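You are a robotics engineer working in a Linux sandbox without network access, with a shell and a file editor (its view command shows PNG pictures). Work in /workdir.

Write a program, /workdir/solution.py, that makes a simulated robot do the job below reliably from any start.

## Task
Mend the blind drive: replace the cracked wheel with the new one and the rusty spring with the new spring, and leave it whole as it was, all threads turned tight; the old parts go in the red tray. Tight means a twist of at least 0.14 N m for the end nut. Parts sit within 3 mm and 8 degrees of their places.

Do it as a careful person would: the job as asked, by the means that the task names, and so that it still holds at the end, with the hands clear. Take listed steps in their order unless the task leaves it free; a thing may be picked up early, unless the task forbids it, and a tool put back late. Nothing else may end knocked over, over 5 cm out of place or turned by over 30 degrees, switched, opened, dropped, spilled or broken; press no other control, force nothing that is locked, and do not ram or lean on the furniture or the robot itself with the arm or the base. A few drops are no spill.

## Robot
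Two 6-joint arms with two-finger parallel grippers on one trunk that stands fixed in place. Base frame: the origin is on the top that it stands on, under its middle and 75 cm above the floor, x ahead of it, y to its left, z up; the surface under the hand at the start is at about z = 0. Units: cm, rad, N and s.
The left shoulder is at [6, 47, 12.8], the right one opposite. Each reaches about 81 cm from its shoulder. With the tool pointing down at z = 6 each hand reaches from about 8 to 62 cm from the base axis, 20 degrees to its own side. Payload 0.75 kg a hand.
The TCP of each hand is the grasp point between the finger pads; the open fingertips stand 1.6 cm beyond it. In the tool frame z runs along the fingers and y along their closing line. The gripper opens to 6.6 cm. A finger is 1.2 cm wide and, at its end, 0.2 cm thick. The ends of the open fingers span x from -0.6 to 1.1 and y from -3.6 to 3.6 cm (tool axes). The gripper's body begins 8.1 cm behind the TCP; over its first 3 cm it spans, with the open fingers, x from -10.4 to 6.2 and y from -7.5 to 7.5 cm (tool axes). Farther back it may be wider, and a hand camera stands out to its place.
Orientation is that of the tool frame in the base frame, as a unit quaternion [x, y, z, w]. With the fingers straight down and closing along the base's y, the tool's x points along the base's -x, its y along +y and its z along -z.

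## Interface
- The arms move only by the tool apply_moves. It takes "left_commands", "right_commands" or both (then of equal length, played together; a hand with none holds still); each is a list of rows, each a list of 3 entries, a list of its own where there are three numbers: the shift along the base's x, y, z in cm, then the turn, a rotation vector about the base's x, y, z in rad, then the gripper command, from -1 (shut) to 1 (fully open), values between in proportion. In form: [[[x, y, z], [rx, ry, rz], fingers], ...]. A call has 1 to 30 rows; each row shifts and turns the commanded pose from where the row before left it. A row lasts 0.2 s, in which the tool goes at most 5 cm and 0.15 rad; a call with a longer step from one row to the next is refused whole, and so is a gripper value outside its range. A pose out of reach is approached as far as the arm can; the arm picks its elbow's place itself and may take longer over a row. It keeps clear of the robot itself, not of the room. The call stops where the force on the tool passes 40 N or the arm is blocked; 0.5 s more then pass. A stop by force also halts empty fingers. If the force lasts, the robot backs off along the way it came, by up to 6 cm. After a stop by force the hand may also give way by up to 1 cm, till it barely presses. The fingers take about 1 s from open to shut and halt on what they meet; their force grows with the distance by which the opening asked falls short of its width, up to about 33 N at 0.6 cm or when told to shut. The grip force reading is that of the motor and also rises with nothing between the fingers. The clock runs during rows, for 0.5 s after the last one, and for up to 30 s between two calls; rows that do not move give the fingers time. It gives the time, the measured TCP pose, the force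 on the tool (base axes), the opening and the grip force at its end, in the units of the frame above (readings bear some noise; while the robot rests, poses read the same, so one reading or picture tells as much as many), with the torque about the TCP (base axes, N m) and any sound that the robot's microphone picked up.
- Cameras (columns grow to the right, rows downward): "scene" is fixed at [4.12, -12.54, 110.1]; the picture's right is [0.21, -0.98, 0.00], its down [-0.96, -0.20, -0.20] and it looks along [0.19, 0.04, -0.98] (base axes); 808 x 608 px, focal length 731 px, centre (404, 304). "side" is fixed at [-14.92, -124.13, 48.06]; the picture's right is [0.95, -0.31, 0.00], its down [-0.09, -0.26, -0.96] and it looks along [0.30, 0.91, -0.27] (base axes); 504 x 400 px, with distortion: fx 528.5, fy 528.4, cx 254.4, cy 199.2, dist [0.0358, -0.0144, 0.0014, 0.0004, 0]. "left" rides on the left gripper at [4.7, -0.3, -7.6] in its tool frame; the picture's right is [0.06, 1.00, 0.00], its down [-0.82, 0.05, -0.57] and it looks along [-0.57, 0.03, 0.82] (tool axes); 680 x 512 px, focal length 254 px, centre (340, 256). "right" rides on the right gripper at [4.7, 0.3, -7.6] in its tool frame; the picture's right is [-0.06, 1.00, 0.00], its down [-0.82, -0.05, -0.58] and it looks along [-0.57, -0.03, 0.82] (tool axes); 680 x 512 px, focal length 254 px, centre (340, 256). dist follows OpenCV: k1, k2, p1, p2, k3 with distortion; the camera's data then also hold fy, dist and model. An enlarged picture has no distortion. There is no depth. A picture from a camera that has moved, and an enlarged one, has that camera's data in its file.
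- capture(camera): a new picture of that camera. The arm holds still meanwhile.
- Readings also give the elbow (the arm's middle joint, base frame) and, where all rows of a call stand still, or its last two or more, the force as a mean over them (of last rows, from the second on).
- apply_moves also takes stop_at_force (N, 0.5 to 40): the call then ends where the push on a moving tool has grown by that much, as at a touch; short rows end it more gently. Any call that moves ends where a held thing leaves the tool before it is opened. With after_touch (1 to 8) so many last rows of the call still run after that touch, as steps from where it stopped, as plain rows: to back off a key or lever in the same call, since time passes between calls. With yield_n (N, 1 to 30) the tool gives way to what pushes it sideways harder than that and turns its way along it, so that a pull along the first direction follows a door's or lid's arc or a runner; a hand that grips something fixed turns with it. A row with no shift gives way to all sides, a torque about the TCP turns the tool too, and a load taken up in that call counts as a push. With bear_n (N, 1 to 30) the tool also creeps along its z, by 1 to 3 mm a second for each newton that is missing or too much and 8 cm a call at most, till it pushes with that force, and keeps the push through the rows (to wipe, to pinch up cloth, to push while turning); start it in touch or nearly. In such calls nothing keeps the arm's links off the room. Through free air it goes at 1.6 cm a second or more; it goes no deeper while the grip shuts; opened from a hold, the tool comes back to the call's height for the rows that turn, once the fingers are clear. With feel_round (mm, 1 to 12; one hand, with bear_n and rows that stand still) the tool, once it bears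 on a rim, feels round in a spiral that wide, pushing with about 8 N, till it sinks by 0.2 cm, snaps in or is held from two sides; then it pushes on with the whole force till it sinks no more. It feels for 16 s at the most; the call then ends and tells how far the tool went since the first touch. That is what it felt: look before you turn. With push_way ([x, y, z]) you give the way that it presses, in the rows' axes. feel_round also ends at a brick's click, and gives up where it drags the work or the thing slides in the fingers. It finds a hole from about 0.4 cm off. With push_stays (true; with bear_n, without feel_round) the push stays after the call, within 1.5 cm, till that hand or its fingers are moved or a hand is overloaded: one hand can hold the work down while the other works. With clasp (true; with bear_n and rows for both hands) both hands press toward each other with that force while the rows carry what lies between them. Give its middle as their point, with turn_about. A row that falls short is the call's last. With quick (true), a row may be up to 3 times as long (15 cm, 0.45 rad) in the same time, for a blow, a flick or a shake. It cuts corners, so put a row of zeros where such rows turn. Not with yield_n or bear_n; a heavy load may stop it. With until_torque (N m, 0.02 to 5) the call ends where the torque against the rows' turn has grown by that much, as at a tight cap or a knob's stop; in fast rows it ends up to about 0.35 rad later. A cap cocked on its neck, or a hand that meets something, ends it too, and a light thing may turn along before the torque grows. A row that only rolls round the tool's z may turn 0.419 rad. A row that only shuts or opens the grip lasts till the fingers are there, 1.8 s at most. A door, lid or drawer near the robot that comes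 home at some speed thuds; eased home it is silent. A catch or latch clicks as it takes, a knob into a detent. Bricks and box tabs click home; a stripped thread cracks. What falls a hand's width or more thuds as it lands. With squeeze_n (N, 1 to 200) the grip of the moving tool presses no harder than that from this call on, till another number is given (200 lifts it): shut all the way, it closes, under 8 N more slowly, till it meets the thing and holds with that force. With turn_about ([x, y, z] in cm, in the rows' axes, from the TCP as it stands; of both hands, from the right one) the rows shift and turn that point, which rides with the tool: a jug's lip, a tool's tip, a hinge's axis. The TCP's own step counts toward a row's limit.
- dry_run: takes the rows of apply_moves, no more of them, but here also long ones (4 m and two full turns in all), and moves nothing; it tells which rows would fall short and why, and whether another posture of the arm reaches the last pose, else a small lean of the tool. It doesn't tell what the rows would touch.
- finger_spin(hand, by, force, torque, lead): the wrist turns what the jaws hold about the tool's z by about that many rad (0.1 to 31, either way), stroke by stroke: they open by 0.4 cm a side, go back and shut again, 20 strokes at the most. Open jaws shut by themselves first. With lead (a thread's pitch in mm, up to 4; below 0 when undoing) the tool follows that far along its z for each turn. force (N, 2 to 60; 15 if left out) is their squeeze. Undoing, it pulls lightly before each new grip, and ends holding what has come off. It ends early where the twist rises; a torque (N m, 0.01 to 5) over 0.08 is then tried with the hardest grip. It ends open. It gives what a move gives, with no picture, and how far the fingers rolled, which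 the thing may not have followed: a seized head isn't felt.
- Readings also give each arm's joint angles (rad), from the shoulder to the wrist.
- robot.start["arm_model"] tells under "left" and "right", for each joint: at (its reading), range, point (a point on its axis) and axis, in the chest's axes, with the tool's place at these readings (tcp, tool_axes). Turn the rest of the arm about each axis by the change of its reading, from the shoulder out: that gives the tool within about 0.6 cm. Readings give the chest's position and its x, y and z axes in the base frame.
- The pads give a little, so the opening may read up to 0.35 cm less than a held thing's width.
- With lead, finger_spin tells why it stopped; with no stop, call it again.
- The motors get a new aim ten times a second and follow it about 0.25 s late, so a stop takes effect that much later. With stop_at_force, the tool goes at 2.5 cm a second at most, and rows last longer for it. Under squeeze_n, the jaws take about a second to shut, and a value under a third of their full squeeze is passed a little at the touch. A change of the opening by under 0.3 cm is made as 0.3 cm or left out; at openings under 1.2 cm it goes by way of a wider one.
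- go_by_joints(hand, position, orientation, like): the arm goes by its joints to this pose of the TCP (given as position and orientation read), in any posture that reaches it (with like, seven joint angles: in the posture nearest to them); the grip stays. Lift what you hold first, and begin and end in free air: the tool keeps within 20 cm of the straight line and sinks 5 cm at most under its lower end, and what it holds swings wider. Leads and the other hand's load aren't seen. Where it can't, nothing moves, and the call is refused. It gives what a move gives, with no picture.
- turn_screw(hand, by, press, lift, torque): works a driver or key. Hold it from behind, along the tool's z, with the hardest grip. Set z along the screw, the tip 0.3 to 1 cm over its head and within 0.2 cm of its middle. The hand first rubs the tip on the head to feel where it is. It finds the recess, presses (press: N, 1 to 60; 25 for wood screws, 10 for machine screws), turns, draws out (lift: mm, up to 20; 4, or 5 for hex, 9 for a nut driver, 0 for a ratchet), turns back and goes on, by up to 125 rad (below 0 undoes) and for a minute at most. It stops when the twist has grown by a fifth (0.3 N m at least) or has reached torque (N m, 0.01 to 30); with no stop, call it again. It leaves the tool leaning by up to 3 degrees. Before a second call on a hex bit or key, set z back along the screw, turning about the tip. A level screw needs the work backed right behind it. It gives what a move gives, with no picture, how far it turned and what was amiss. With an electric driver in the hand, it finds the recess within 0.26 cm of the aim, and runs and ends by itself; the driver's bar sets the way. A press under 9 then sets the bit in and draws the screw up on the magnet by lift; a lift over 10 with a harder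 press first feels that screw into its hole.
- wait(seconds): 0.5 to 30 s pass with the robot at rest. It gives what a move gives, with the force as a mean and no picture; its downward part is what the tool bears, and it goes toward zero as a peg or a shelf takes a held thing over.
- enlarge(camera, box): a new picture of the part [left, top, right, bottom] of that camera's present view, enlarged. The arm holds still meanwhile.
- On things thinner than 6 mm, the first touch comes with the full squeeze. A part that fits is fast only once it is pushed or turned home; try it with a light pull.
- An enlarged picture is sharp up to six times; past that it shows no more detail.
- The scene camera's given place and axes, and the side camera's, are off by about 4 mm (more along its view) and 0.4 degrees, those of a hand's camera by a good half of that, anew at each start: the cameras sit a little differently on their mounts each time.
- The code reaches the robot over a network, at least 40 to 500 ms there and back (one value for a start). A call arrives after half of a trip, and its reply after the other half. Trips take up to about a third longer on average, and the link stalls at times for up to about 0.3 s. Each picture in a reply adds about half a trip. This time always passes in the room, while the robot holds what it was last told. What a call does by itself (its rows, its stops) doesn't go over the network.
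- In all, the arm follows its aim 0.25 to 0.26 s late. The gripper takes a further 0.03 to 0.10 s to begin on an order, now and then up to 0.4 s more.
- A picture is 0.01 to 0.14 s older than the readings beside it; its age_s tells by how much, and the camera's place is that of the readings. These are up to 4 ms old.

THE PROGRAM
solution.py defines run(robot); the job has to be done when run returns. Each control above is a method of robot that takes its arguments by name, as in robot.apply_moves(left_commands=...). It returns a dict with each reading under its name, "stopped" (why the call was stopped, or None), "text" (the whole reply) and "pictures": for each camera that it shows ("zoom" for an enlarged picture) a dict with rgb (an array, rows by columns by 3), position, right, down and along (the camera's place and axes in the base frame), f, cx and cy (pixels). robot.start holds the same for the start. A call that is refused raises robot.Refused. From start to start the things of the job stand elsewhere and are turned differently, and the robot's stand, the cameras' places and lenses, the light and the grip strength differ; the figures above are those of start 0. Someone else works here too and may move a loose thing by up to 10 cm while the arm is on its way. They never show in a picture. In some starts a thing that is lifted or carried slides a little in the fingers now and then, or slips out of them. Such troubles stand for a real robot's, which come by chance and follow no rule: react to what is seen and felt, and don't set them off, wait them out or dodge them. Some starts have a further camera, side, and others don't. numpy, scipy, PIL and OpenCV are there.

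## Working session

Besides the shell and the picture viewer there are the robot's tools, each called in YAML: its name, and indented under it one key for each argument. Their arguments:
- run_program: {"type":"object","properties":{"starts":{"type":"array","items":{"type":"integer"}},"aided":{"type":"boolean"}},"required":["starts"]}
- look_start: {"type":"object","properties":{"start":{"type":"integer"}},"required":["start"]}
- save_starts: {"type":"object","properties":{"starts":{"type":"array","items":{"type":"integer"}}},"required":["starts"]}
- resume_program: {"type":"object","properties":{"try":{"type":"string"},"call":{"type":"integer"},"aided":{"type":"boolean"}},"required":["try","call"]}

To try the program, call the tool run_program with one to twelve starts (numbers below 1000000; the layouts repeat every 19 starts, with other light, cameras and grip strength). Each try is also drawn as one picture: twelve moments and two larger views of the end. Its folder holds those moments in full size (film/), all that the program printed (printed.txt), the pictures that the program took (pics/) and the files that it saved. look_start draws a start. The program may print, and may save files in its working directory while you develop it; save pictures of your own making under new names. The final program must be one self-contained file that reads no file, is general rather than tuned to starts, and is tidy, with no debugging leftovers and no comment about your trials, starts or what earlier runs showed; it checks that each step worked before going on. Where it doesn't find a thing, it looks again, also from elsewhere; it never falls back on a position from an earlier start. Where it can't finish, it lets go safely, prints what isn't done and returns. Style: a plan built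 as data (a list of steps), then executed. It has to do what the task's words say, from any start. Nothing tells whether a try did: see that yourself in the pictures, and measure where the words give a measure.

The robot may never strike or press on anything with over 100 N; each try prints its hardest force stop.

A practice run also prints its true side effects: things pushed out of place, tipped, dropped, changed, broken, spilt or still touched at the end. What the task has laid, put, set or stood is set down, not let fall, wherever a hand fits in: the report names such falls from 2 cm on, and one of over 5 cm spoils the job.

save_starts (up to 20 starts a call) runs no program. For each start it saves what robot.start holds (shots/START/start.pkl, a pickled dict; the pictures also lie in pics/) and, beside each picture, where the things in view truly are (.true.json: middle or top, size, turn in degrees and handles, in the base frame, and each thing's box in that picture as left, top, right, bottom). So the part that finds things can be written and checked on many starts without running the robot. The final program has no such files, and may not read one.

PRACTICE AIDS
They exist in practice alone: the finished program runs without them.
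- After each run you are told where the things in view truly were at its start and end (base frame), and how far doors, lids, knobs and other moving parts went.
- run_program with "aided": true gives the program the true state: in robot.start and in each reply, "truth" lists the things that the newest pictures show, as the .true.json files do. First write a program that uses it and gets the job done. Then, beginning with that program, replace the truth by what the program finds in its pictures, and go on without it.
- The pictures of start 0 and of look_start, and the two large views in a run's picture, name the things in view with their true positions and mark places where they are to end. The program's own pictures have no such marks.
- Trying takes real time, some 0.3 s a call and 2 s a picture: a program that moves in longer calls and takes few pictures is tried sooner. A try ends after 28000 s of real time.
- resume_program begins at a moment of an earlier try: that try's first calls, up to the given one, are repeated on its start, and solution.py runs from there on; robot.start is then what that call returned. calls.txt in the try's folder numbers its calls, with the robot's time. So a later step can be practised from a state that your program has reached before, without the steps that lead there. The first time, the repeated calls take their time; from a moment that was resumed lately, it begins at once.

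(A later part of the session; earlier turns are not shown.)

```bash
cd /workdir && cat src/c_block.py src/d_parts.py src/e_arm.py
```

```text
# ---------------------------------------------------------------- shapes

MAT = 0.6                           # thickness of the mat
PIN_TOP = 10.28
FINGER_END = 1.63                   # how far the fingertips stand beyond the TCP
FULL_OPENING = 6.6


def plate_edges():
    """Edges of the steel bracket on the block and of the chain guard."""
    edges = [line((-2.2, -3.594, 2.46), (2.2, -3.594, 2.46), 0.2), arc(2.844, 3.914), arc(2.5, 3.914)]
    edges += [line((-3.6, y, 4.458), (3.6, y, 4.458)) for y in (4.125, 4.389)]
    for side in (-1, 1):
        x = 3.587 * side
        edges += [line((x, -2.2, 2.46), (x, -0.9, 2.46), 0.15), line((x, 0.9, 2.46), (x, 4.1, 2.46), 0.2),
                  line((x, 4.125, 2.6), (x, 4.125, 4.5), 0.2),
                  arc(1.444, 2.46, (2.143 * side, -2.15), (side - 3) * np.pi / 4, np.pi / 2, 10),
                  line((5.776 * side, -0.8, 2.428), (5.776 * side, 0.8, 2.428), 0.12)]
        edges += [line((3.7 * side, y, 2.428), (5.72 * side, y, 2.428), 0.15) for y in (-0.795, 0.795)]
    return np.vstack(edges + [arc(0.304, PIN_TOP, count=20)])


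def block_outline(tubes):
    """Outline of the block, less what the tubes (radius, low, high) on its pin hide."""
    fixed, half, height, rounding = plate_edges(), (7.0, 5.0), 2.19, 0.254

    def outline(eye):
        edges = [fixed]
        for axis in (0, 1):
            for side in (-1, 1):
                outside = side * eye[axis] > half[axis]
                middle = np.array([half[axis] - rounding, rounding if outside else height - rounding])
                out, z = middle + rounding * unit(np.array([side * eye[axis], eye[2]]) - middle)[::-1] * [1, -1]
                ends = [(side * out, end, z) if axis == 0 else (end, side * out, z)
                        for end in (0.4 - half[1 - axis], half[1 - axis] - 0.4)]
                edges.append(line(*ends, 0.4))
        edges = np.vstack(edges)
        points = edges[:, :3]
        hidden = behind_box(eye, points, (-3.57, 4.2, 2.2), (3.57, 4.35, 4.37))
        for tube in [(2.75, 2.5, 3.9, 2.65), (0.55, 2.5, 8.7), *tubes]:
            hidden |= behind_tube(eye, points, *tube)
        return edges[~hidden]

    return outline


BLOCK_BODIES = [corners((-7, -5, 0), (7, 5, 2.5)), corners((-3.6, -3, 2), (3.6, 4.4, 4.5)),
                corners((-1.8, -1.8, 4), (1.8, 1.8, PIN_TOP))]
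BLOCK_POINTS = np.vstack([grid(np.linspace(-7, 7, 11), np.linspace(-5, 5, 8)).reshape(-1, 3) + [0, 0, 2.4],
                          line((-3.6, 4.3, 4.5), (3.6, 4.3, 4.5), 1)[:, :3], arc(2.85, 4, count=12)[:, :3],
                          *[arc(1.5, z, count=8)[:, :3] for z in (6, 8, PIN_TOP)]])
TRAY_HALF, TRAY_FLOOR, TRAY_RIM = np.array([6.5, 5.0]), 0.4, 2.2
TRAY_POINTS = np.array([point for point in grid(*np.linspace(0.3 - TRAY_HALF, TRAY_HALF - 0.3, 11).T).reshape(-1, 3)
                        if (abs(point[:2]) > TRAY_HALF - 0.4).any()]) + [0, 0, TRAY_RIM]
TRUNK_POINTS = np.vstack([arc(5.5 if z < 12 else 2.5, z, count=16)[:, :3] for z in range(2, 40, 2)])

# Sharp edges of the open finger on the tool's +y side, and the corners of its whole body.
FINGER_EDGES = [((0.83, 3.3, 1.628), (-0.116, 3.3, 1.632), 0.08), ((-0.116, 3.3, 1.632), (-1.204, 3.295, -4.8), 0.25),
                ((0.458, 3.308, -0.521), (-0.557, 3.312, -5.76), 0.25),
                ((0.458, 3.308, -0.521), (1.599, 3.298, -4.69), 0.25),
                ((0.934, 3.598, 1.3), (2.356, 4.793, -4.2), 0.25)]
FINGER_BODY = np.array([(0.95, 3.25, 1.72), (-0.2, 3.25, 1.72), (0.95, 3.65, 1.72), (-1.3, 3.25, -4.8),
                        (2.5, 3.25, -4.2), (2.5, 5.0, -4.2), (-1.3, 7.0, -4.8), (2.5, 7.0, -4.8)])


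def finger_outline(_eye):
    return np.vstack([line(np.multiply(start, mirror), np.multiply(end, mirror), step)
                      for mirror in ((1, 1, 1), (1, -1, 1)) for start, end, step in FINGER_EDGES])


def finger_bodies(opening):
    body = FINGER_BODY - [0, (FULL_OPENING - opening) / 2, 0]
    return [body, body * [1, -1, 1]]


def gripper_boxes(opening):
    """Boxes, by their opposite corners in the tool's frame, that hold the fingers and the gripper's body."""
    slices = [(-0.7, 1.3, 1.0, 0.3, FINGER_END), (-0.9, 1.8, 2.0, -1.5, 0.3), (-1.3, 2.5, 4.0, -8.1, -1.5)]
    return [((back, -opening / 2 - side, root), (front, opening / 2 + side, end))
            for back, front, side, root, end in slices] + [((-10.4, -7.5, -20), (6.2, 7.5, -8.1))]
@dataclass(frozen=True)
class Shape:
    """A round part. All heights but the seat's are above its underside."""
    rings: tuple                    # sharp edges: radius, height and, if lobed, the lobes' depth
    tubes: tuple                    # solids: radius, low, high, bore
    width: float                    # between the fingers
    tip: float                      # height of the fingertips when it is held
    seat: float                     # height of its underside on the pin
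    smooth: bool = True             # its walls have straight flanks

    @property
    def radius(self):
        return max(ring[0] for ring in self.rings)

    @property
    def height(self):
        return max(tube[2] for tube in self.tubes)

    @property
    def lobed(self):
        return any(len(ring) > 2 for ring in self.rings)

    @property
    def hold(self):
        """Height of the TCP when it is held."""
        return self.tip + FINGER_END

    def rims(self, margin=0.0):
        return np.vstack([arc(self.radius + margin, z, count=12)[:, :3] for z in (-margin, self.height + margin)])

    def tubes_at(self, z):
        return [(radius, low + z, high + z, bore) for radius, low, high, bore in self.tubes]

    def outline(self, others=()):
        """Its outline, less what it hides of itself and what other tubes on its axis hide."""
        rings = [arc(*ring, count=60) if len(ring) == 2 else lobes(*ring) for ring in self.rings]

        def outline(eye):
            sides = [flanks(eye, radius + 0.02, low, high) for radius, low, high, _ in self.tubes if self.smooth]
            edges = np.vstack(rings + sides)
            hidden = np.any([behind_tube(eye, edges[:, :3], *tube) for tube in [*self.tubes, *others]], 0)
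            return edges[~hidden]

        return outline

    def skin(self, eye):
        """Points on the wall that faces the eye and on the top."""
        radius, low, high, bore = self.tubes[-1]
        facing = np.arctan2(eye[1], eye[0]) - 1
        walls = [arc(radius, z, start=facing, sweep=2, count=12) for z in np.linspace(low, high, 6)[1:-1]]
        return np.vstack(walls + [arc((radius + bore) / 2, high, count=24)])[:, :3]


WHEEL = Shape(((1.347, 2.6), (0.633, 2.6), (2.397, 1.0), (2.396, 0.054), (1.396, 1.135)),
              ((2.38, 0, 1, 0), (1.33, 1, 2.6, 0.63)), width=2.7, tip=1.35, seat=2.8)
SPRING = Shape(((0.877, 1.58), (0.677, 1.67), (0.882, 0.26)), ((0.88, 0.1, 1.6, 0.7),), width=1.7, tip=0.5, seat=5.35)
ADAPTER = Shape(((1.768, 3.5), (0.647, 3.5), (1.809, -0.02)), ((1.76, 0, 3.5, 0.65),),
                width=3.5, tip=2.0, seat=4.12, smooth=False)
COLLAR = Shape(((1.254, 0.9), (1.299, 0.823), (0.706, 0.89), (0.626, 0.805), (1.298, 0.03), (0.625, 0.07)),
               ((1.28, 0.06, 0.82, 0.64),), width=2.5, tip=0.2, seat=7.64)
NUT = Shape(((0.429, 1.4), (1.313, 1.415, 0.075), (1.408, 0.085, 0.08)), ((1.25, 0, 1.4, 0.43),),
            width=2.7, tip=0.15, seat=8.62, smooth=False)
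BARE_PIN = [(0.6, 0, 8.4, 0), (0.42, 8.4, PIN_TOP, 0), (2.85, 2.5, 3.95, 2.5)]

# Name, shape, whether it is brown or yellow, whether it is on the pin at first; from the bottom up.
PARTS = [('cracked wheel', WHEEL, True, True), ('new wheel', WHEEL, False, False),
         ('rusty spring', SPRING, True, True), ('new spring', SPRING, False, False),
         ('tube adapter', ADAPTER, False, True), ('brass collar', COLLAR, True, True), ('end nut', NUT, False, True)]
# ---------------------------------------------------------------- one arm

CRUISE = 16.5                       # height of the TCP at which any held part clears the pin
ROLL_LIMIT = 2.95


class Trouble(Exception):
    """A step did not work out."""


class Arm:
    """Moves a hand to true poses in spite of soft, sticking joints and offset readings.

    Each joint rests below its aim by a sag and follows it only outside a band of friction.
    Both are learnt on the way, and every aim is set ahead by them.
    """

    def __init__(self, robot, side):
        self.robot, self.side = robot, side
        self.chain = Chain(robot.start, side)
        self.shoulder = self.chain.points[1]
        self.offsets = np.zeros(6)                  # true joint angles less the read ones
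        self.sag = np.array([0, -17, -8, 0, -2, 0]) * 1e-3
        self.band = np.array([6, 10.5, 8, 2, 2, 5]) * 1e-3
        self.play_cover = np.diag(np.array([1, 5, 4, 2, 3, 2, 1.5, 2.5, 2, 1, 1, 2]) * 1e-3) ** 2
        self.aim = None                             # commanded joint angles, while they are known
        self.asked = FULL_OPENING                   # commanded opening
        self.load = None                            # the part in the fingers
        self.note(robot.start)
        picture = Picture.of(robot.start['pictures'][side])
        self.lens = picture.focal, picture.centre + 0.5, picture.size
        self.told_mount = inv(picture.camera) @ self.hand
        fingers = picture.lock(finger_outline, [self.hand @ shift(z=z) for z in (-0.4, 0, 0.4)], 0.8,
                               (0.5, 0.5, 0.5, 0.004, 0.004, 0.004), (30, 30))
        self.mount = inv(picture.camera) @ (fingers.pose if fingers.support > 0.6 else self.hand)

    def note(self, reply):
        reading = {key[len(self.side) + 1:]: value for key, value in reply.items() if key.startswith(self.side + '_')}
        read = pose(Rotation.from_quat(reading['orientation']).as_matrix(), reading['position'])
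        self.joints = self.chain.solve(read, self.chain.joints_of(reading['joint angles']))
        self.opening, self.elbow = reading['opening'], np.array(reading['elbow'])
        self.twist = read[:3, 2] @ reading['wrist_torque']
        return reply

    @property
    def hand(self):
        return self.chain.place(self.joints + self.offsets)

    @property
    def camera(self):
        return self.hand @ inv(self.mount)

    def bodies(self):
        """Corners of boxes round the arm's links and its gripper."""
        cube = corners((-4, -4, -4), (4, 4, 4))
        pivots = [self.shoulder, self.elbow, apply(self.hand, (0, 0, -20))]
        links = [np.vstack([start + cube, end + cube]) for start, end in zip(pivots, pivots[1:])]
        return links + [apply(self.hand, corners(*box)) for box in gripper_boxes(self.opening)]

    def spare(self, places):
        """How much farther out than these places the lowered hand would reach."""
        away = places - self.shoulder
        return np.sqrt(58.8 ** 2 - (away[..., 2] + 20) ** 2) - norm(away[..., :2], axis=-1)

    def within_reach(self, place, margin=0.0):
        return place + min(self.spare(place) - margin, 0) * unit((place - self.shoulder) * [1, 1, 0])

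    def facing(self, place, roll=0.0):
        """The lowered hand at a place, with its wrist rolled this far."""
        away = place - self.shoulder
        return pointing_down(place, np.arctan2(away[1], away[0]) + roll)

    def joints_for(self, goal, near):
        """Read joint angles that truly give the goal, the wrist's roll kept within its range."""
        change = goal[:3, :3].T @ self.chain.place(near + self.offsets)[:3, :3]
        unroll = np.arctan2(change[1, 0] - change[0, 1], change[0, 0] + change[1, 1])
        joints = self.chain.solve(goal @ spin(unroll), near + self.offsets) - self.offsets
        joints[5] = np.clip((joints[5] + unroll + np.pi) % (2 * np.pi) - np.pi, -ROLL_LIMIT, ROLL_LIMIT)
        return joints

    def take_charge(self):
        """If the arm's aim is not known, give it an absolute one from which rows can be reckoned."""
        if self.aim is None:
            goal = self.chain.place(self.joints + self.sag)
            self.note(self.robot.go_by_joints(hand=self.side, position=goal[:3, 3].tolist(),
                                              orientation=Rotation.from_matrix(goal[:3, :3]).as_quat().tolist()))
            self.aim = self.chain.solve(goal, self.joints)

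    def play(self, steps, **options):
        """Play shifts and turns as rows. Gives the reason if they were stopped, and then the aim is not known."""
        aim, self.aim = self.aim, None
        grip = min(2 * self.asked / FULL_OPENING - 1, 1)
        rows = [[step[:3], step[3:], grip] for step in np.round(steps, 6).tolist()]
        for first in range(0, len(rows), 30):
            reply = self.note(self.robot.apply_moves(**{self.side + '_commands': rows[first:first + 30]}, **options))
            if reply['stopped']:
                return reply['stopped']
        self.aim = aim

    def steps_to(self, aims, turn_a_row=0.145):
        """Shifts and turns that take the aim through sets of joint angles."""
        frames = [self.chain.place(self.aim)]
        for aim in aims:
            way = self.chain.forward(aim)[1] @ (aim - self.aim)
            count = int(max(norm(way[:3]) / 4.5, norm(way[3:]) / turn_a_row)) + 1
            frames += [self.chain.place(joints) for joints in np.linspace(self.aim, aim, count + 1)[1:]]
            self.aim = aim
        return [gap(to, start) for start, to in zip(frames, frames[1:])]

    def move(self, *goals, pace=3.0, free=True):
        """Go through the goals in straight lines, by about pace cm a row. Not free: in touch with something."""
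        self.take_charge()
        start = joints = self.joints
        push = np.clip(self.aim - joints - self.sag, -self.band, self.band)
        run, aims = np.zeros(6), []
        for goal in goals:
            if self.spare(goal[:3, 3]) < -1.2:
                raise Trouble(f'the {self.side} arm does not reach so far')
            first, last = joints, self.joints_for(goal, joints)
            ends = [self.chain.place(np.r_[(end + self.offsets)[:5], 0]) for end in (first, last)]
            way = gap(*ends)
            count = int(1.3 * max(norm(way[:3]) / pace, norm(way[3:]) / 0.11, abs(last - first)[5] / 0.11)) + 1
            for share in np.arange(1, count + 1) / count:
                share -= 0.05 * np.sin(2 * np.pi * share)
                ahead = self.chain.solve(between(*ends, share), np.r_[(joints + self.offsets)[:5], 0]) - self.offsets
                ahead[5] = first[5] + (last - first)[5] * share
                step, joints = ahead - joints, ahead
                run = np.where(run * step > 0, run + step, step)
                push = np.clip(push + 10 * step, -self.band, self.band)
                aims.append(joints + self.sag + push)
        stopped = self.play(self.steps_to(aims + aims[-1:]))
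        if stopped or norm(self.hand[:3, 3] - goals[-1][:3, 3]) > 2:
            self.aim = None
            raise Trouble(f"the {self.side} arm was stopped: {stopped or 'it fell short'}")
        if free:
            self.learn_play(start, push, run)

    def learn_play(self, start, push, run):
        travel = norm((self.joints - start)[1:3])
        self.play_cover += np.diag(np.r_[np.array([0, 1, 1, 0, 0.3, 0]) * 0.015 * travel + 0.0007, [0.0003] * 6]) ** 2
        way, lag = np.sign(push), self.aim - self.joints
        surprise = lag - self.sag - way * self.band
        went = (abs(run) > 0.01) | ((self.joints - start) * way > 0.0015) | (surprise * way > 0)
        slid = went & (abs(push) >= self.band)
        if slid.any():
            spread = inv(self.chain.forward(self.joints)[1]) * [0.02, 0.02, 0.02, 0.003, 0.003, 0.003]
            noise = (spread @ spread.T + 0.0007 ** 2 * np.eye(6))[slid][:, slid]
            play, self.play_cover = kalman(np.r_[self.sag, self.band], self.play_cover,
                                           np.hstack([np.eye(6), np.diag(way)])[slid], surprise[slid], noise)
            self.sag, self.band = play[:6], np.clip(play[6:], 0.0005, 0.03)
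        self.sag = np.clip(self.sag, lag - self.band - 0.003, lag + self.band + 0.003)

    def travel(self, goal):
        """Go to a pose, by way of the cruising height unless it is near."""
        way = gap(goal, self.hand)
        far = norm(way[:2]) > 2 or norm(way[3:]) > 0.6
        low_ends = [end for end in (self.hand, goal) if far and end[2, 3] < CRUISE - 0.3]
        self.move(*[pose(end[:3, :3], self.within_reach(np.r_[end[:2, 3], CRUISE])) for end in low_ends], goal)

    def approach(self, goal, heights):
        """Come down on a pose in ever shorter stages, each of which corrects the last."""
        for height in heights:
            self.move(shift(z=height) @ goal, pace=0.8)

    def touch_down(self, goal, depth):
        """Go down from a pose, by so much at most, till the hand is held up. Tells whether it was."""
        for below in np.arange(0, depth + 0.6, 0.3):
            self.move(shift(z=-below) @ goal, pace=0.5, free=False)
            if self.hand[2, 3] > goal[2, 3] - below + 0.33:
                return True
        return False

    def roll(self, angle, rise=0.0, turn_a_row=0.4, **options):
        """Roll the wrist while rising. Tells whether that was stopped."""
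        self.take_charge()
        end = self.chain.solve(shift(z=rise) @ self.chain.place(self.aim), self.aim) + [0, 0, 0, 0, 0, angle]
        return bool(self.play(self.steps_to([end, end], turn_a_row), **options))

    def set_fingers(self, opening, **options):
        """Open to so many cm; 0 shuts."""
        self.asked = opening
        self.play(np.zeros((2, 6)), **options)

    def look(self, points=None):
        """A picture from the hand's camera, enlarged to just show the points if any are given."""
        if points is None:
            picture = Picture.of(self.robot.capture(camera=self.side)['pictures'][self.side])
        else:
            box = enlarged_box(apply(inv(self.camera), points), *self.lens)
            picture = Picture.of(self.robot.enlarge(camera=self.side, box=box)['pictures']['zoom'])
        self.joints = self.chain.solve(picture.camera @ self.told_mount, self.joints)
        picture.camera = self.camera
        return picture.without(*[apply(self.hand, body) for body in finger_bodies(self.opening)])


def enlarged_box(points, focal, centre, size, margin=10):
    """The part of a camera's view that holds points given in its frame."""
    pixels = centre + focal * points[:, :2] / np.maximum(points[:, 2:], 1)
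    low, high = np.clip(pixels.min(0) - margin, 0, size), np.clip(pixels.max(0) + margin, 0, size)
    half = np.maximum((high - low) / 2, size / 12)
    middle = np.clip((low + high) / 2, half, size - half)
    return [int(value) for value in np.r_[middle - half, middle + half]]


class Calibration:
    """Keeps the block's pose, the joint offsets and the camera mounts in step with all views of the block."""

    def __init__(self, arms):
        self.arms, self.block = arms, None
        offsets, mount = np.radians([1.5, 1.5, 1.5, 4, 4, 3]), [0.04, 0.04, 0.05, 0.005, 0.005, 0.005]
        self.cover = np.diag(np.r_[0, 0, 0, np.tile(np.r_[offsets, mount], len(arms))] ** 2)
        self.last_joints = {arm.side: arm.joints for arm in arms}

    def doubt_block(self, distance, angle):
        self.cover[:3, :3] += np.diag([distance, distance, angle]) ** 2

    def update(self, arm, fit):
        first = 3 + 12 * self.arms.index(arm)
        own, seen = np.r_[0:3, first:first + 12], inv(arm.camera) @ fit.pose
        travel = norm((arm.joints - self.last_joints[arm.side])[:5])
        self.last_joints[arm.side] = arm.joints
        self.cover[own[3:9], own[3:9]] += (0.0005 + 0.008 * travel) ** 2

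        def varied(change):
            block = shift(*change[:2]) @ self.block @ spin(change[2])
            return block, arm.offsets + change[3:9], nudged(arm.mount, change[9:])

        def miss(change):
            block, offsets, mount = varied(change)
            return step_between(mount @ inv(arm.chain.place(arm.joints + offsets)) @ block, seen)

        noise = 4 * inv(fit.weight) + np.diag([0.01, 0.01, 0.02, 0.001, 0.001, 0.001]) ** 2
        change = np.zeros(len(self.cover))
        for _ in range(3):
            left, slope = miss(change[own]), np.zeros((6, len(change)))
            slope[:, own] = np.array([left - miss(change[own] + 1e-4 * axis) for axis in np.eye(15)]).T / 1e-4
            change, cover = kalman(0 * change, self.cover, slope, left + slope @ change, noise)
        self.cover, self.block = cover, varied(change[own])[0]
        for each, step in zip(self.arms, change[3:].reshape(-1, 12)):
            each.offsets, each.mount = each.offsets + step[:6], nudged(each.mount, step[6:])
```

```bash
cd /workdir && cat src/f_bench.py
```

```text
# ---------------------------------------------------------------- what is where

CELL = 0.4
AREA = grid(np.arange(6, 50, CELL), np.arange(-48, 52, CELL))      # the part of the table that the arms work on
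LOOKOUTS = [(28, 0.3), (28, 1.0), (44, 1.0), (44, 0.45)]           # distance from the shoulder, angle inward
HAND_DOWN = pointing_down((0, 0, 0), 0)


@dataclass(eq=False)
class Part:
    name: str
    shape: Shape
    warm: bool                      # brown or yellow, rather than grey or white
    place: str = 'unknown'          # or: pin, hand, table, tray
    pose: np.ndarray = None         # in the frame of the block, of the hand, or else of the base

    def looks_right(self, picture, fit, support):
        if fit.support < support:
            return False
        colours, seen = picture.colours(apply(fit.pose, self.shape.skin(picture.eye(fit.pose))))
        red, _, blue = colours[seen].sum(0)
        return seen.any() and (red > 1.08 * blue) == self.warm


def tray_in(picture, yaw):
    """The pose, turned within a right angle of yaw, at which the tray covers the most red; None if too little."""
    colours, seen = picture.colours(AREA + [0, 0, MAT + TRAY_RIM - 0.4])
    votes = np.where(colours[..., 0] > 1.35 * colours[..., 1:].max(-1), 1, -1).astype(np.float32) * seen
    around, most, best = grid(*[np.arange(-21, 22) * CELL] * 2), 0.3, None
    for turn in yaw + np.arange(-30, 30) * np.pi / 60:
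        stencil = np.clip((TRAY_HALF - abs(around @ rot([0, 0, turn]))[..., :2]).min(-1) / CELL + 0.5, 0, 1)
        shares = cv2.filter2D(votes, -1, stencil / stencil.sum(), borderType=cv2.BORDER_CONSTANT)
        if shares.max() > most:
            most, best = shares.max(), shift(*AREA.reshape(-1, 3)[shares.argmax(), :2], MAT) @ spin(turn)
    return best


def room_in(picture):
    """For each cell of the area, how far the plain ground round it reaches."""
    colours, seen = picture.colours(AREA + [0, 0, MAT])
    tone = cv2.GaussianBlur(np.log(colours + 15), (0, 0), 0.6)
    plain = cv2.morphologyEx(tone, cv2.MORPH_GRADIENT, np.ones((3, 3))).max(-1) < 0.2
    return cv2.distanceTransform((seen & plain).astype(np.uint8), cv2.DIST_L2, 5) * CELL


def tiles(spacing):
    places = grid(np.arange(6 + spacing / 2, 48, spacing), np.arange(spacing / 2 - 46, 50, spacing))
    return [shift(x, y, MAT) for x, y, _ in places.reshape(-1, 3)]


class Bench:
    """What is known of the things on the table, and the looks that keep it up to date."""

    def __init__(self, robot):
        self.robot = robot
        self.arms = [Arm(robot, side) for side in ('left', 'right')]
        self.calibration = Calibration(self.arms)
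        self.introduced = set()                     # the arms that have seen the block where it now stands
        self.active = set(self.arms)                # the arms that are not at home
        self.tray, self.tray_known = spin(np.pi / 2), False
        self.parts = {name: Part(name, shape, warm, *(('pin', shift(z=shape.seat)) if fitted else ()))
                      for name, shape, warm, fitted in PARTS}

    @property
    def block(self):
        return self.calibration.block

    def at(self, *places):
        return [part for part in self.parts.values() if part.place in places]

    def nearest_arm(self, frame):
        return max(self.arms, key=lambda arm: arm.spare(frame[:3, 3]))

    def pin_tubes(self, skip=None):
        """The solids on the pin's axis, in the block's frame."""
        return [tube for part in self.at('pin') if part is not skip for tube in part.shape.tubes_at(part.pose[2, 3])]

    def obstacles(self, skip):
        loose = [apply(part.pose, part.shape.rims()) for part in self.at('table', 'tray') if part is not skip]
        return np.vstack([TRUNK_POINTS, apply(self.block, BLOCK_POINTS), apply(self.tray, TRAY_POINTS), *loose])

    def hand_for(self, arm, part, frame, grasp):
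        """The hand pose for a part at frame, turned about its axis to keep clear of things with little roll."""
        obstacles, boxes = self.obstacles(part), gripper_boxes(part.shape.width + 1.4)

        def merit(hand):
            points = apply(inv(hand), obstacles)
            clear = min(norm(points - np.clip(points, *box), axis=1).min() for box in boxes)
            return min(clear, 2) - 0.3 * abs(arm.joints_for(hand, arm.joints)[5])

        return max((frame @ spin(step * np.pi / 6) @ grasp for step in range(12)), key=merit)

    # ------------------------------------------------------------ taking turns

    def send_home(self, but=None):
        for arm in self.arms:
            if arm in self.active and arm is not but:
                arm.travel(arm.facing(np.array([28, 0.93 * arm.shoulder[1], 21])))
                self.active.remove(arm)

    def call_up(self, arm):
        """Give an arm the table to itself."""
        self.send_home(but=arm)
        self.active.add(arm)

    def use(self, arm):
        """Call up an arm and see that it is calibrated on the block."""
        if self.block is None:
            self.find_block()
        self.call_up(arm)
        if arm not in self.introduced:
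            arm.travel(arm.facing(arm.within_reach(self.block[:3, 3] + [0, 0, 19], 3)))
            turns = [flip + turn for flip in (0, np.pi) for turn in (-0.1, -0.05, 0, 0.05, 0.1)]
            guesses = [shift(z=z) @ self.block @ spin(turn) for turn in turns for z in (-1, 0, 1)]
            self.take_bearings(arm, arm.look(), guesses, 5)
            self.see_block(arm)
            self.introduced.add(arm)

    # ------------------------------------------------------------ searching the whole area

    def overviews(self, enlarged=False):
        """Pictures of the area: from the scene camera, then from each hand at its lookouts."""
        self.send_home()
        if enlarged:
            shot = self.robot.start['pictures']['scene']
            lens = shot['f'], np.array([shot['cx'], shot['cy']]), np.array(shot['rgb'].shape[1::-1])
            for low, high in ((-2, 46), (-42, 6)):
                self.send_home()
                box = enlarged_box(apply(inv(Picture.of(shot).camera), corners((9, low, 0), (45, high, 3))), *lens)
                yield Picture.of(self.robot.enlarge(camera='scene', box=box)['pictures']['zoom'])
        else:
            yield Picture.of(self.robot.capture(camera='scene')['pictures']['scene'])
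        for arm, (distance, angle) in product(self.arms, LOOKOUTS):
            self.call_up(arm)
            inward = -np.sign(arm.shoulder[1]) * angle
            arm.travel(arm.facing(apply(shift(*arm.shoulder[:2], 22) @ spin(inward), (distance, 0, 0))))
            yield self.view(arm)

    def find_block(self):
        for picture in self.overviews():
            spacing = np.clip(0.16 * picture.camera[2, 3], 6, 14)
            guesses = [tile @ spin(step * np.pi / 24) for tile in tiles(spacing) for step in range(48)]
            fits = picture.search(block_outline(self.pin_tubes()), guesses, 0.6 * spacing, (2, 2, 1, .05, .05, .1), 20)
            if fits and fits[0].support > 0.7 and fits[0].count > 200:
                self.calibration.block = shift(z=MAT - fits[0].pose[2, 3]) @ upright(fits[0].pose)
                self.calibration.doubt_block(1, 0.05)
                return
        raise Trouble('the block is nowhere to be seen')

    def find_tray(self):
        for picture in self.overviews():
            if self.note_tray(picture):
                return
        raise Trouble('the tray is nowhere to be seen')

    def note_tray(self, picture):
        tray = tray_in(picture, rotvec(self.tray[:3, :3])[2])
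        self.tray_known = tray is not None
        if self.tray_known:
            for part in self.at('tray'):
                part.pose = tray @ inv(self.tray) @ part.pose
            self.tray = tray
        return self.tray_known

    def find_part(self, part):
        """Search for a part, and confirm each sighting from close by."""
        wrong = []
        for picture in self.overviews(enlarged=True):
            picture = picture.without(*[apply(self.block, body) for body in BLOCK_BODIES])
            fits = picture.coarser(16, AREA.mean((0, 1))).search(part.shape.outline(), tiles(5), 3,
                                                                 (1, 1, 0.3, 0.15, 0.15, 0.001), 30)
            fits = [fit for fit in fits if fit.count > 70 and part.looks_right(picture, fit, 0.45)]
            for fit in fits[:4]:
                if all(norm(fit.pose[:2, 3] - place) > 3 for place in wrong):
                    part.pose = upright(fit.pose)
                    if self.inspect(self.nearest_arm(part.pose), part):
                        return
                    wrong.append(fit.pose[:2, 3])
        raise Trouble(f'the {part.name} is nowhere to be seen')

    def free_spot(self, part, arms):
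        """A plain place that these arms reach, well away from all else."""
        places, radius = AREA + [0, 0, MAT], part.shape.radius
        clear = cKDTree(self.obstacles(part)[:, :2]).query(AREA[..., :2])[0] - radius
        from_pin = norm(places - self.block[:3, 3], axis=-1)
        spares = {arm: arm.spare(places + [0, 0, 8]) for arm in self.arms}
        spare = np.min([spares[arm] for arm in arms], 0)
        in_the_way = sum(np.clip(spares[arm] + 8, 0, 4) for arm in self.arms if arm not in arms)
        allowed = (clear > 2.5) & (from_pin > 10) & (spare > 0) & (spare < 33) & (abs(AREA[..., 0] - 27) < 16)
        merit = np.minimum(clear, 7) + np.minimum(spare, 4) - 0.5 * in_the_way - 0.06 * from_pin
        for picture in [Picture.of(self.robot.capture(camera='scene')['pictures']['scene']), None]:
            picture = picture or next(self.overviews())
            room = room_in(picture.without(*[body for arm in self.arms for body in arm.bodies()])) - radius
            fits = allowed & (room > 1.2)
            if fits.any():
                return places[fits][(merit + 1.5 * np.minimum(room, 3.5))[fits].argmax()]
        raise Trouble(f'there is no room for the {part.name}')

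    # ------------------------------------------------------------ close looks

    def view(self, arm, points=None):
        """A picture from a hand, less what the part in it covers."""
        picture = arm.look(points)
        return picture.without(apply(arm.hand @ arm.load.pose, arm.load.shape.rims(0.1))) if arm.load else picture

    def take_bearings(self, arm, picture, guesses, reach):
        """Fit the block in a hand's picture and correct the calibration by it."""
        if arm.load:
            picture = picture.without(apply(arm.hand @ arm.load.pose, arm.load.shape.rims(0.1)))
        fit = picture.lock(block_outline(self.pin_tubes()), guesses, reach, (2, 2, 2, 0.1, 0.1, 0.1), (11, 40))
        if fit.support < 0.5 or fit.count < 100:
            self.calibration.block, self.introduced = None, set()
            raise Trouble('the block is not where it was')
        if abs(step_between(self.block, fit.pose)[5]) > np.pi / 2:
            self.calibration.block = self.block @ spin(np.pi)
        self.calibration.update(arm, fit)

    def see_block(self, arm):
        """Take bearings from an enlarged picture of the block, which also shows any held part."""
        points = [apply(self.block, body) for body in BLOCK_BODIES]
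        held = [apply(arm.hand @ arm.load.pose, arm.load.shape.rims(0.4))] if arm.load else []
        picture = arm.look(np.vstack(points + held))
        self.take_bearings(arm, picture, [self.block @ spin(turn) for turn in (-0.05, 0, 0.05)], 1.5)
        picture.camera = arm.camera
        return picture

    def measure(self, picture, part, guesses, reach, others=()):
        """The pose of a part that lies within reach of a guess, or None."""
        shape = part.shape
        turns = np.arange(8) * np.pi / 40 if shape.lobed else [0]
        fit = picture.lock(shape.outline(others), [guess @ spin(turn) for guess in guesses for turn in turns], reach,
                           (0.5, 0.5, 0.5, 0.08, 0.08, 0.3 if shape.lobed else 0.001), (25, 55))
        return fit.pose if fit.count > 50 and part.looks_right(picture, fit, 0.5) else None

    def see_on_pin(self, arm, part, rises=(0,)):
        """Look at the block and measure a part on top of its stack. Tells whether the part is there."""
        self.calibration.doubt_block(0.15, 0.01)
        picture, height = self.see_block(arm), part.pose[2, 3]
        others = [(radius, low - height, high - height, bore) for radius, low, high, bore in BARE_PIN]
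        seen = self.measure(picture, part, [self.block @ shift(z=rise) @ part.pose for rise in rises], 0.3, others)
        if seen is None or norm((inv(self.block) @ seen)[:2, 3]) > 0.4:
            return False
        part.pose = inv(self.block) @ seen
        return True

    def see_in_hand(self, arm):
        """Look at the block and measure how the held part sits in the fingers."""
        part, picture = arm.load, self.see_block(arm)
        slides = [shift(z=z) @ part.pose @ pose(rot(inv(part.pose)[:3, 1] * tilt))
                  for z in (0, 0.5) for tilt in (-0.2, 0, 0.2)]
        seen = self.measure(picture, part, [arm.hand @ slide for slide in slides], 0.6)
        if seen is None:
            raise Trouble(f'the {part.name} is not seen in the fingers')
        part.pose = inv(arm.hand) @ seen

    def inspect(self, arm, part, reach=2.5):
        """Measure a loose part from just above it. Tells whether it is there."""
        self.use(arm)
        arm.asked = FULL_OPENING
        grasp = self.hand_for(arm, part, upright(part.pose), shift(z=part.shape.hold) @ HAND_DOWN)
        arm.travel(pose(grasp[:3, :3], arm.within_reach(np.r_[grasp[:2, 3], 7.0])))
        tilts = [np.eye(4)] + [pose(rot(rot([0, 0, step * np.pi / 3]) @ [0.22, 0, 0])) for step in range(6)]
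        seen = self.measure(arm.look(apply(part.pose, part.shape.rims(reach))), part,
                            [upright(part.pose) @ tilt for tilt in tilts], reach)
        if seen is None:
            part.place = 'unknown'
            return False
        in_tray = (abs((inv(self.tray) @ seen)[:2, 3]) < TRAY_HALF).all()
        part.place, part.pose = 'tray' if in_tray else 'table', seen if tilt_of(seen) > 0.09 else upright(seen)
        return True
```

```bash
cd /workdir && cat src/g_work.py devkit.py ex5.py lib.py build.py show.py
```

```text
# ---------------------------------------------------------------- handling the parts

SQUEEZE, FULL_SQUEEZE = 20, 200     # N
PITCH = 0.125
STROKE = 5.6
NUT_RUN = 0.72                      # how far the nut rises till it is off its thread
TRAY_SLOTS = {SPRING: 3.3, WHEEL: -2.3}


class Fitter(Bench):
    def bring(self, part, goal):
        """Get a part from wherever it is onto the pin, the table or the tray."""
        troubles = 0
        for _ in range(20):
            try:
                if part.place == goal:
                    return
                self.advance(part, goal)
            except (Trouble, self.robot.Refused) as trouble:
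                troubles += 1
                print(f'{part.name}: {trouble}')
                self.recover()
                if troubles == 6:
                    break
        raise Trouble(f'the {part.name} did not get to the {goal}')

    def advance(self, part, goal):
        """Do the next thing that brings a part nearer to its goal."""
        if self.block is None:
            return self.find_block()
        if not self.tray_known:
            return self.find_tray()
        if part.place == 'unknown':
            return self.find_part(part)
        if part.place == 'pin':
            return self.take_off_pin(self.nearest_arm(self.block), part)
        holder = next((arm for arm in self.arms if arm.load is part), None)
        giver = holder if goal == 'table' else self.nearest_arm(self.block if goal == 'pin' else self.tray)
        if holder is None:
            reaches = giver.spare(part.pose[:3, 3] + [0, 0, 6]) > -0.5
            return self.pick_up(giver if reaches else self.nearest_arm(part.pose), part)
        self.use(holder)
        if goal == 'table' or holder is not giver:
            return self.set_down(holder, shift(*self.free_spot(part, {holder, giver})))
        return self.put_on_pin(holder) if goal == 'pin' else self.put_in_tray(holder)

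    def recover(self):
        """Take stock of what the hands hold, and raise them."""
        for arm in self.active:
            arm.set_fingers(0 if arm.load else min(arm.opening + 1.2, FULL_OPENING))
            if arm.load and not self.holds(arm, arm.load):
                arm.load.place, arm.load = 'unknown', None
            if arm.hand[2, 3] < CRUISE - 0.5:
                arm.move(pose(arm.hand[:3, :3], arm.within_reach(np.r_[arm.hand[:2, 3], CRUISE])), pace=1, free=False)
            if not arm.load:
                arm.set_fingers(FULL_OPENING)

    # ------------------------------------------------------------ gripping and letting go

    @staticmethod
    def holds(arm, part):
        return abs(arm.opening - part.shape.width) < 0.35

    def check_hold(self, arm):
        if not self.holds(arm, arm.load):
            raise Trouble('it is not in the fingers')

    def grip(self, arm, part, hand, heights, squeeze=SQUEEZE):
        """Come down round a part and shut the fingers on it."""
        arm.asked = part.shape.width + 1.4
        arm.approach(hand, heights)
        arm.set_fingers(0, squeeze_n=squeeze)
        if not self.holds(arm, part):
            raise Trouble('the fingers missed it')

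    @staticmethod
    def take_up(arm, part, where):
        """Count a gripped part as held; the fingers have centred it."""
        part.place, part.pose, arm.load = 'hand', inv(arm.hand) @ where, part
        part.pose[1, 3] = 0

    @staticmethod
    def let_go(arm, place, frame=np.eye(4)):
        part, arm.load = arm.load, None
        part.place, part.pose = place, inv(frame) @ arm.hand @ part.pose
        arm.set_fingers(part.shape.width + 1.3)

    # ------------------------------------------------------------ table and tray

    def pick_up(self, arm, part):
        if not self.inspect(arm, part):
            raise Trouble('it is not where it was')
        self.grip(arm, part, self.hand_for(arm, part, part.pose, shift(z=part.shape.hold) @ HAND_DOWN),
                  (part.shape.height - part.shape.tip + 0.7, 0.9, 0.3, 0))
        self.take_up(arm, part, part.pose)
        arm.move(shift(z=4) @ arm.hand, pace=1.5)
        self.check_hold(arm)

    def set_down(self, arm, frame):
        part = arm.load
        hand = self.hand_for(arm, part, frame, inv(part.pose))
        arm.travel(shift(z=4.5) @ hand)
        arm.approach(hand, (1.0,))
        self.check_hold(arm)
        if not arm.touch_down(shift(z=0.1) @ hand, MAT + 0.6):
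            raise Trouble('it met no ground')
        self.let_go(arm, 'table')
        arm.move(shift(z=part.shape.height - part.shape.tip + 1) @ arm.hand, pace=1)
        if not self.inspect(arm, part, 1.0):
            raise Trouble('it is not where it was set down')

    def put_in_tray(self, arm):
        over = arm.facing(self.tray[:3, 3] + [0, 0, CRUISE + 4])
        arm.travel(over @ shift(x=-2))
        self.check_hold(arm)
        if not self.note_tray(self.view(arm)):
            raise Trouble('the tray is not where it was')
        self.set_down(arm, self.tray @ shift(TRAY_SLOTS[arm.load.shape], 0, TRAY_FLOOR))

    # ------------------------------------------------------------ the pin

    def over_pin(self, arm, height, roll=0.0):
        return arm.facing(self.block[:3, 3] + [0, 0, height], roll)

    def look_down_pin(self, arm, part, roll=None, rises=(0,)):
        """Stand over the pin with open fingers and measure the part on top of the stack."""
        arm.asked = FULL_OPENING
        hand = self.over_pin(arm, PIN_TOP + FINGER_END + 1.6, roll or 0.0)
        arm.travel(pose(arm.hand[:3, :3], hand[:3, 3]) if roll is None else hand)
        if not self.see_on_pin(arm, part, rises):
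            raise Trouble('it is not seen on the pin')

    def take_off_pin(self, arm, part):
        self.use(arm)
        if part.shape is NUT:
            self.unscrew(arm, part)
        else:
            self.look_down_pin(arm, part, 0.0)
            height = max(part.shape.seat, part.pose[2, 3] - 0.15)
            self.grip(arm, part, self.over_pin(arm, height + part.shape.hold), (2.2, 1, 0.3, 0))
            self.take_up(arm, part, self.block @ shift(z=height - part.pose[2, 3]) @ part.pose)
        turn, height = arm.hand[:3, :3], arm.hand[2, 3] + 1
        for z in [*np.arange(height, MAT + PIN_TOP + part.shape.hold + 0.5, 2), CRUISE]:
            arm.move(pose(turn, np.r_[self.block[:2, 3], z]), pace=0.8, free=False)
        self.check_hold(arm)
        self.calibration.doubt_block(0.15, 0.01)
        self.see_in_hand(arm)

    def put_on_pin(self, arm):
        part = arm.load
        seat = part.shape.seat + NUT_RUN * (part.shape is NUT)
        hand = self.hand_for(arm, part, self.block @ shift(z=CRUISE - MAT - part.shape.hold), inv(part.pose))
        turn = upright(inv(self.block) @ hand @ part.pose)[:3, :3]

        def hand_at(height):
            return self.block @ pose(turn, (0, 0, height)) @ inv(part.pose)

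        arm.travel(hand)
        self.check_hold(arm)
        self.see_in_hand(arm)
        arm.approach(hand_at(PIN_TOP), (1.3, 0.7))
        self.see_in_hand(arm)
        for height in (0.5, 0.3, 0.15):
            arm.move(hand_at(PIN_TOP + height), pace=0.5)
        for height in np.arange(PIN_TOP - 0.7, seat + 0.3, -0.9):
            arm.move(hand_at(height), pace=0.45, free=False)
            if arm.hand[2, 3] > hand_at(height)[2, 3] + 0.4:
                raise Trouble('it caught on the pin')
        arm.touch_down(hand_at(seat + 0.1), 0.3)
        self.let_go(arm, 'pin', self.block)
        arm.move(pose(arm.hand[:3, :3], np.r_[arm.hand[:2, 3], MAT + PIN_TOP + FINGER_END + 1]), pace=1.5)
        self.look_down_pin(arm, part)
        if part.shape is not NUT and abs(part.pose[2, 3] - seat) > 0.28:
            self.take_off_pin(arm, part)
            raise Trouble('it did not go down to its seat')

    # ------------------------------------------------------------ the nut

    def grip_nut(self, arm, nut, roll, first):
        """Centre the hand on the pin at one end of the wrist's travel, and shut it on the nut."""
        if first:
            self.look_down_pin(arm, nut, roll, (0, NUT_RUN / 2, NUT_RUN))
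        else:
            arm.set_fingers(NUT.width + 1.4)
            arm.roll(roll - arm.joints[5])
            if not self.see_on_pin(arm, nut):
                raise Trouble('it is not seen on the pin')
        hand = self.over_pin(arm, nut.pose[2, 3] + NUT.hold + 0.05, roll)
        self.grip(arm, nut, hand, (1.6, 0.7, 0.2, 0) if first else (0, 0), FULL_SQUEEZE)

    def unscrew(self, arm, nut):
        """Turn the nut stroke by stroke till it follows a light pull."""
        lead = PITCH * STROKE / (2 * np.pi)
        for stroke in range(12):
            self.grip_nut(arm, nut, -STROKE / 2, stroke == 0)
            arm.move(shift(z=0.06) @ arm.hand, free=False)
            if stroke == 0:
                arm.roll(0.6, turn_a_row=0.06)
            arm.roll(STROKE / 2 - arm.joints[5], lead)
            nut.pose = shift(z=lead) @ nut.pose
            if nut.pose[2, 3] > NUT.seat + NUT_RUN - 0.2:
                low = arm.hand
                arm.move(shift(z=0.3) @ low, free=False)
                if arm.hand[2, 3] > low[2, 3] + 0.14:
                    return self.take_up(arm, nut, shift(z=arm.hand[2, 3] - low[2, 3]) @ self.block @ nut.pose)
                arm.move(shift(z=-0.03) @ low, free=False)
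        raise Trouble('it does not come off its thread')

    def screw_down(self, arm, nut):
        """Turn the nut stroke by stroke till its twist rises."""
        for stroke in range(12):
            self.grip_nut(arm, nut, STROKE / 2, stroke == 0)
            arm.move(shift(z=-0.08) @ arm.hand, free=False)
            if arm.roll(-STROKE / 2 - arm.joints[5], -PITCH * STROKE / (2 * np.pi), 0.14, until_torque=0.08):
                return
            nut.pose = shift(z=-PITCH * STROKE / (2 * np.pi)) @ nut.pose
        raise Trouble('it does not run down its thread')
import pickle,os,time
np.set_printoptions(suppress=True,linewidth=200,precision=2)
class Recorder:
    def __init__(s,robot,first=0):
        s.robot,s.start,s.Refused,s.n,s.log,s.t=robot,robot.start,robot.Refused,first,[],0
    def __getattr__(s,name):
        if name.startswith('__') or name=='robot': raise AttributeError(name)
        def call(**k):
            r=getattr(s.robot,name)(**k); s.n+=1; s.t=r.get('time_s',s.t); s.last=r if 'stopped' in r and 'left_opening' in r else getattr(s,'last',None)
            s.log.append((s.n,name,k,{a:b for a,b in r.items() if a!='pictures'}))
            with open('log.pkl','ab') as f: pickle.dump(s.log[-1],f)
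            if r.get('stopped'): print('   STOP',s.n,r['stopped'])
            return r
        return call
    def __reduce__(s): return (dict,())
DEV=dict(views=0,robot=None,quiet=False)
def say(*a):
    r=DEV['robot']; print('[%d %.0fs]'%(r.n,r.t),*a,flush=True)
def trace(*a):
    with open('trace.txt','a') as f: print('[%d]'%DEV['robot'].n,*a,file=f)
def keep(tag,pic,**more):
    DEV['views']+=1
    pickle.dump(dict(tag=tag,jpg=cv2.imencode('.png',pic.rgb)[1],focal=pic.focal,centre=pic.centre,camera=pic.camera,open=cv2.imencode('.png',pic.open)[1],call=DEV['robot'].n,**more),open('v%03d.pkl'%DEV['views'],'wb'))
class _P(pickle.Pickler):
    def reducer_override(s,o):
        if isinstance(o,type) and globals().get(o.__name__) is o and o.__module__ not in('builtins','numpy') and not o.__module__.startswith(('scipy','itertools')): return (eval,('CLASSES[%r]'%o.__name__,))
        if isinstance(o,Shape): return (eval,('CLASSES[%r]'%[k for k in('WHEEL','SPRING','ADAPTER','COLLAR','NUT') if globals()[k] is o][0],))
        return NotImplemented
def save(fitter):
    _P(open('s%d.pkl'%fitter.robot.n,'wb')).dump(dict(F=fitter,scene=fitter.robot.start['pictures']['scene']))
def restore(path,robot=None):
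    import builtins; builtins.CLASSES=globals(); S=pickle.load(open(path,'rb'))
    if robot is None: return S
    F=S['F']; F.robot=DEV['robot']=Recorder(robot,int(path.split('/s')[-1][:-4])); F.robot.start=dict(robot.start,pictures=dict(scene=S['scene']))
    for a in F.arms: a.robot=F.robot
    return F
MM=np.array([10,10,10,57.3,57.3,57.3])
def hook(cls,name):
    def deco(f):
        old=getattr(cls,name); setattr(cls,name,lambda s,*a,**k:f(old,s,*a,**k)); return f
    return deco
@hook(Arm,'move')
def _(old,a,*g,**k):
    try: old(a,*g,**k)
    finally: trace(a.side[0],'move',g[-1][:3,3],'' if k.get('free',True) else 'touch','miss',(gap(a.hand,g[-1])*MM).round(1),'F',np.array(a.robot.last[a.side+'_wrist_force']).round(),'open',a.opening)
@hook(Arm,'roll')
def _(old,a,angle,*g,**k):
    h=a.hand; r=old(a,angle,*g,**k); trace(a.side[0],'roll %.2f'%angle,'to %.3f'%a.joints[5],'went',(gap(a.hand,h)*10)[:3].round(1),'twist %.3f'%a.twist,'F',np.array(a.robot.last[a.side+'_wrist_force']).round(),'open',a.opening,r); return r
@hook(Arm,'set_fingers')
def _(old,a,*g,**k):
    old(a,*g,**k); trace(a.side[0],'fingers',g,a.opening)
@hook(Picture,'lock')
def _(old,p,outline,guesses,*a):
    f=old(p,outline,guesses,*a)
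    if DEV['robot'] is not None and outline is not finger_outline:
        import sys; who=sys._getframe(2); part=who.f_locals.get('part'); tag=(part.name+' '+who.f_back.f_code.co_name) if part else 'block'
        g=min(guesses,key=lambda g:norm(step_between(g,f.pose)*[1,1,1,9,9,9]))
        trace('   see',tag,'%.2f %d'%(f.support,f.count),'at',f.pose[:3,3],'tilt',np.degrees(f.pose[:2,2]).round(1),'off',(gap(f.pose@shift(z=0 if part else 10),g@shift(z=0 if part else 10))*MM).round(1))
        keep(tag,p,pose=f.pose,guesses=guesses,edges=outline(p.eye(f.pose)),support=f.support)
    return f
@hook(Fitter,'advance')
def _(old,F,part,goal):
    save(F); trace('=====',part.name,part.place,'->',goal); say(part.name,part.place,'->',goal); old(F,part,goal)
@hook(Bench,'note_tray')
def _(old,F,p):
    r=old(F,p); trace('   tray',r,F.tray[:3,3],np.degrees(rotvec(F.tray[:3,:3])[2]).round()); keep('tray',p,pose=F.tray,edges=np.c_[TRAY_POINTS,np.tile([1,0,0],(len(TRAY_POINTS),1))],support=r); return r
@hook(Bench,'free_spot')
def _(old,F,*a):
    r=old(F,*a); trace('   spot',r); return r
@hook(Bench,'__init__')
def _(old,F,robot):
    DEV['robot']=None; old(F,Recorder(robot)); DEV['robot']=F.robot
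def run(robot):
    F=Fitter(robot)
    for name,goal in [('end nut','table'),('brass collar','table'),('tube adapter','table'),('rusty spring','tray'),('cracked wheel','tray'),('new wheel','pin'),('new spring','pin'),('tube adapter','pin'),('brass collar','pin'),('end nut','pin')]:
        F.bring(F.parts[name],goal)
    save(F); say('screw down'); a=F.nearest_arm(F.block); nut=F.parts['end nut']
    F.screw_down(a,nut); say('stopped',a.twist); save(F)
    a.set_fingers(0); say('twist',a.twist)
    F.recover(); F.see_on_pin(a,nut); say(nut.pose[:3,3]); save(F)
import glob,pickle,json,sys
for _f in sorted(glob.glob('/workdir/src/[a-y]_*.py')): exec(compile(open(_f).read(),_f,'exec'),globals())
from dev import start,truth,load,up
from PIL import Image
np.set_printoptions(suppress=True,linewidth=200,precision=3)
def draw(pic,outline,T,sc=1,g=0.7,col=(0,255,0),im=None):
    if im is None:
        im=(255*(pic.rgb/255.)**g).astype(np.uint8); im[...,2]=np.where(pic.open>0,im[...,2],np.minimum(im[...,2].astype(int)+50,255)); im=cv2.resize(im,None,fx=sc,fy=sc,interpolation=cv2.INTER_CUBIC)
    if outline is None: return im
    _,px,n=pic.trace(outline,T)
    if len(px)==0: return im
    o,s=pic.edges_across(px,n,2); ok=((abs(o)<1)&(s>1.5)).any(1)
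    for u,k in zip(px,ok): cv2.circle(im,tuple(np.round(((u+.5)*sc-.5)*8).astype(int)),8,col if k else (255,0,0),-1,cv2.LINE_AA,3)
    return im
def sheet(ims,cols,out='/workdir/tmp/a.png',labels=None,scale=1):
    h=max(i.shape[0] for i in ims); w=max(i.shape[1] for i in ims); W=np.zeros((h*((len(ims)+cols-1)//cols),w*cols,3),np.uint8)
    for k,i in enumerate(ims):
        i=np.ascontiguousarray(i)
        if labels: cv2.putText(i,str(labels[k]),(4,18),0,.6,(255,255,0),1,cv2.LINE_AA)
        W[h*(k//cols):h*(k//cols)+i.shape[0],w*(k%cols):w*(k%cols)+i.shape[1]]=i
    if scale!=1: W=cv2.resize(W,None,fx=scale,fy=scale,interpolation=cv2.INTER_AREA)
    Image.fromarray(W).save(out)
def views(run):
    out=[]
    for f in sorted(glob.glob((run if run[0]=='/' else f'/workdir/runs/{run}')+'/v*.pkl')):
        d=pickle.load(open(f,'rb')); d['file']=f[-7:-4]
        if 'jpg' in d: d['rgb']=cv2.imdecode(d['jpg'],1); d['pic']=Picture(d['rgb'],d['focal'],d['centre'],d['camera'],cv2.imdecode(d['open'],0))
        else: d['pic']=Picture(d['rgb'],d['focal'],d['centre'],d['camera']).without(*[apply(d['camera'],b) for b in d['blind']])
        out.append(d)
    return out
def g7(im): return (255*(im/255.)**.7).astype(np.uint8)

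def tr(i,name): return [x for c in('scene','left','right','side') for x in json.load(open(f'/workdir/shots/{i}/pics/000_{c}.true.json'))['things'] if x['name']==name and 'centre' in x][0]
def trT(i,name):
    t=tr(i,name); return shift(*t['centre'][:2],t['foot_top_z'][0])@spin(np.radians(t['yaw']))
import sys,glob
fs=sys.argv[1:] or sorted(glob.glob('/workdir/src/[a-y]_*.py'))
src='\n\n'.join(open(f).read().rstrip('\n')+'\n' for f in fs)
open('/workdir/solution.py','w').write(src)
compile(src,'solution.py','exec')
# show.py run filter [cols scale] : views with their fitted outlines
import sys,re; from lib import *
V=[v for v in views(sys.argv[1]) if re.search(sys.argv[2],v['file']+' '+v['tag'])]
ims=[draw(v['pic'],lambda e:v['edges'],v['pose']) for v in V]
sheet(ims,int(sys.argv[3]) if len(sys.argv)>3 else 4,labels=['%s %s %.2f'%(v['file'],v['tag'],v['support']) for v in V],scale=float(sys.argv[4]) if len(sys.argv)>4 else .7); print(len(V))
```

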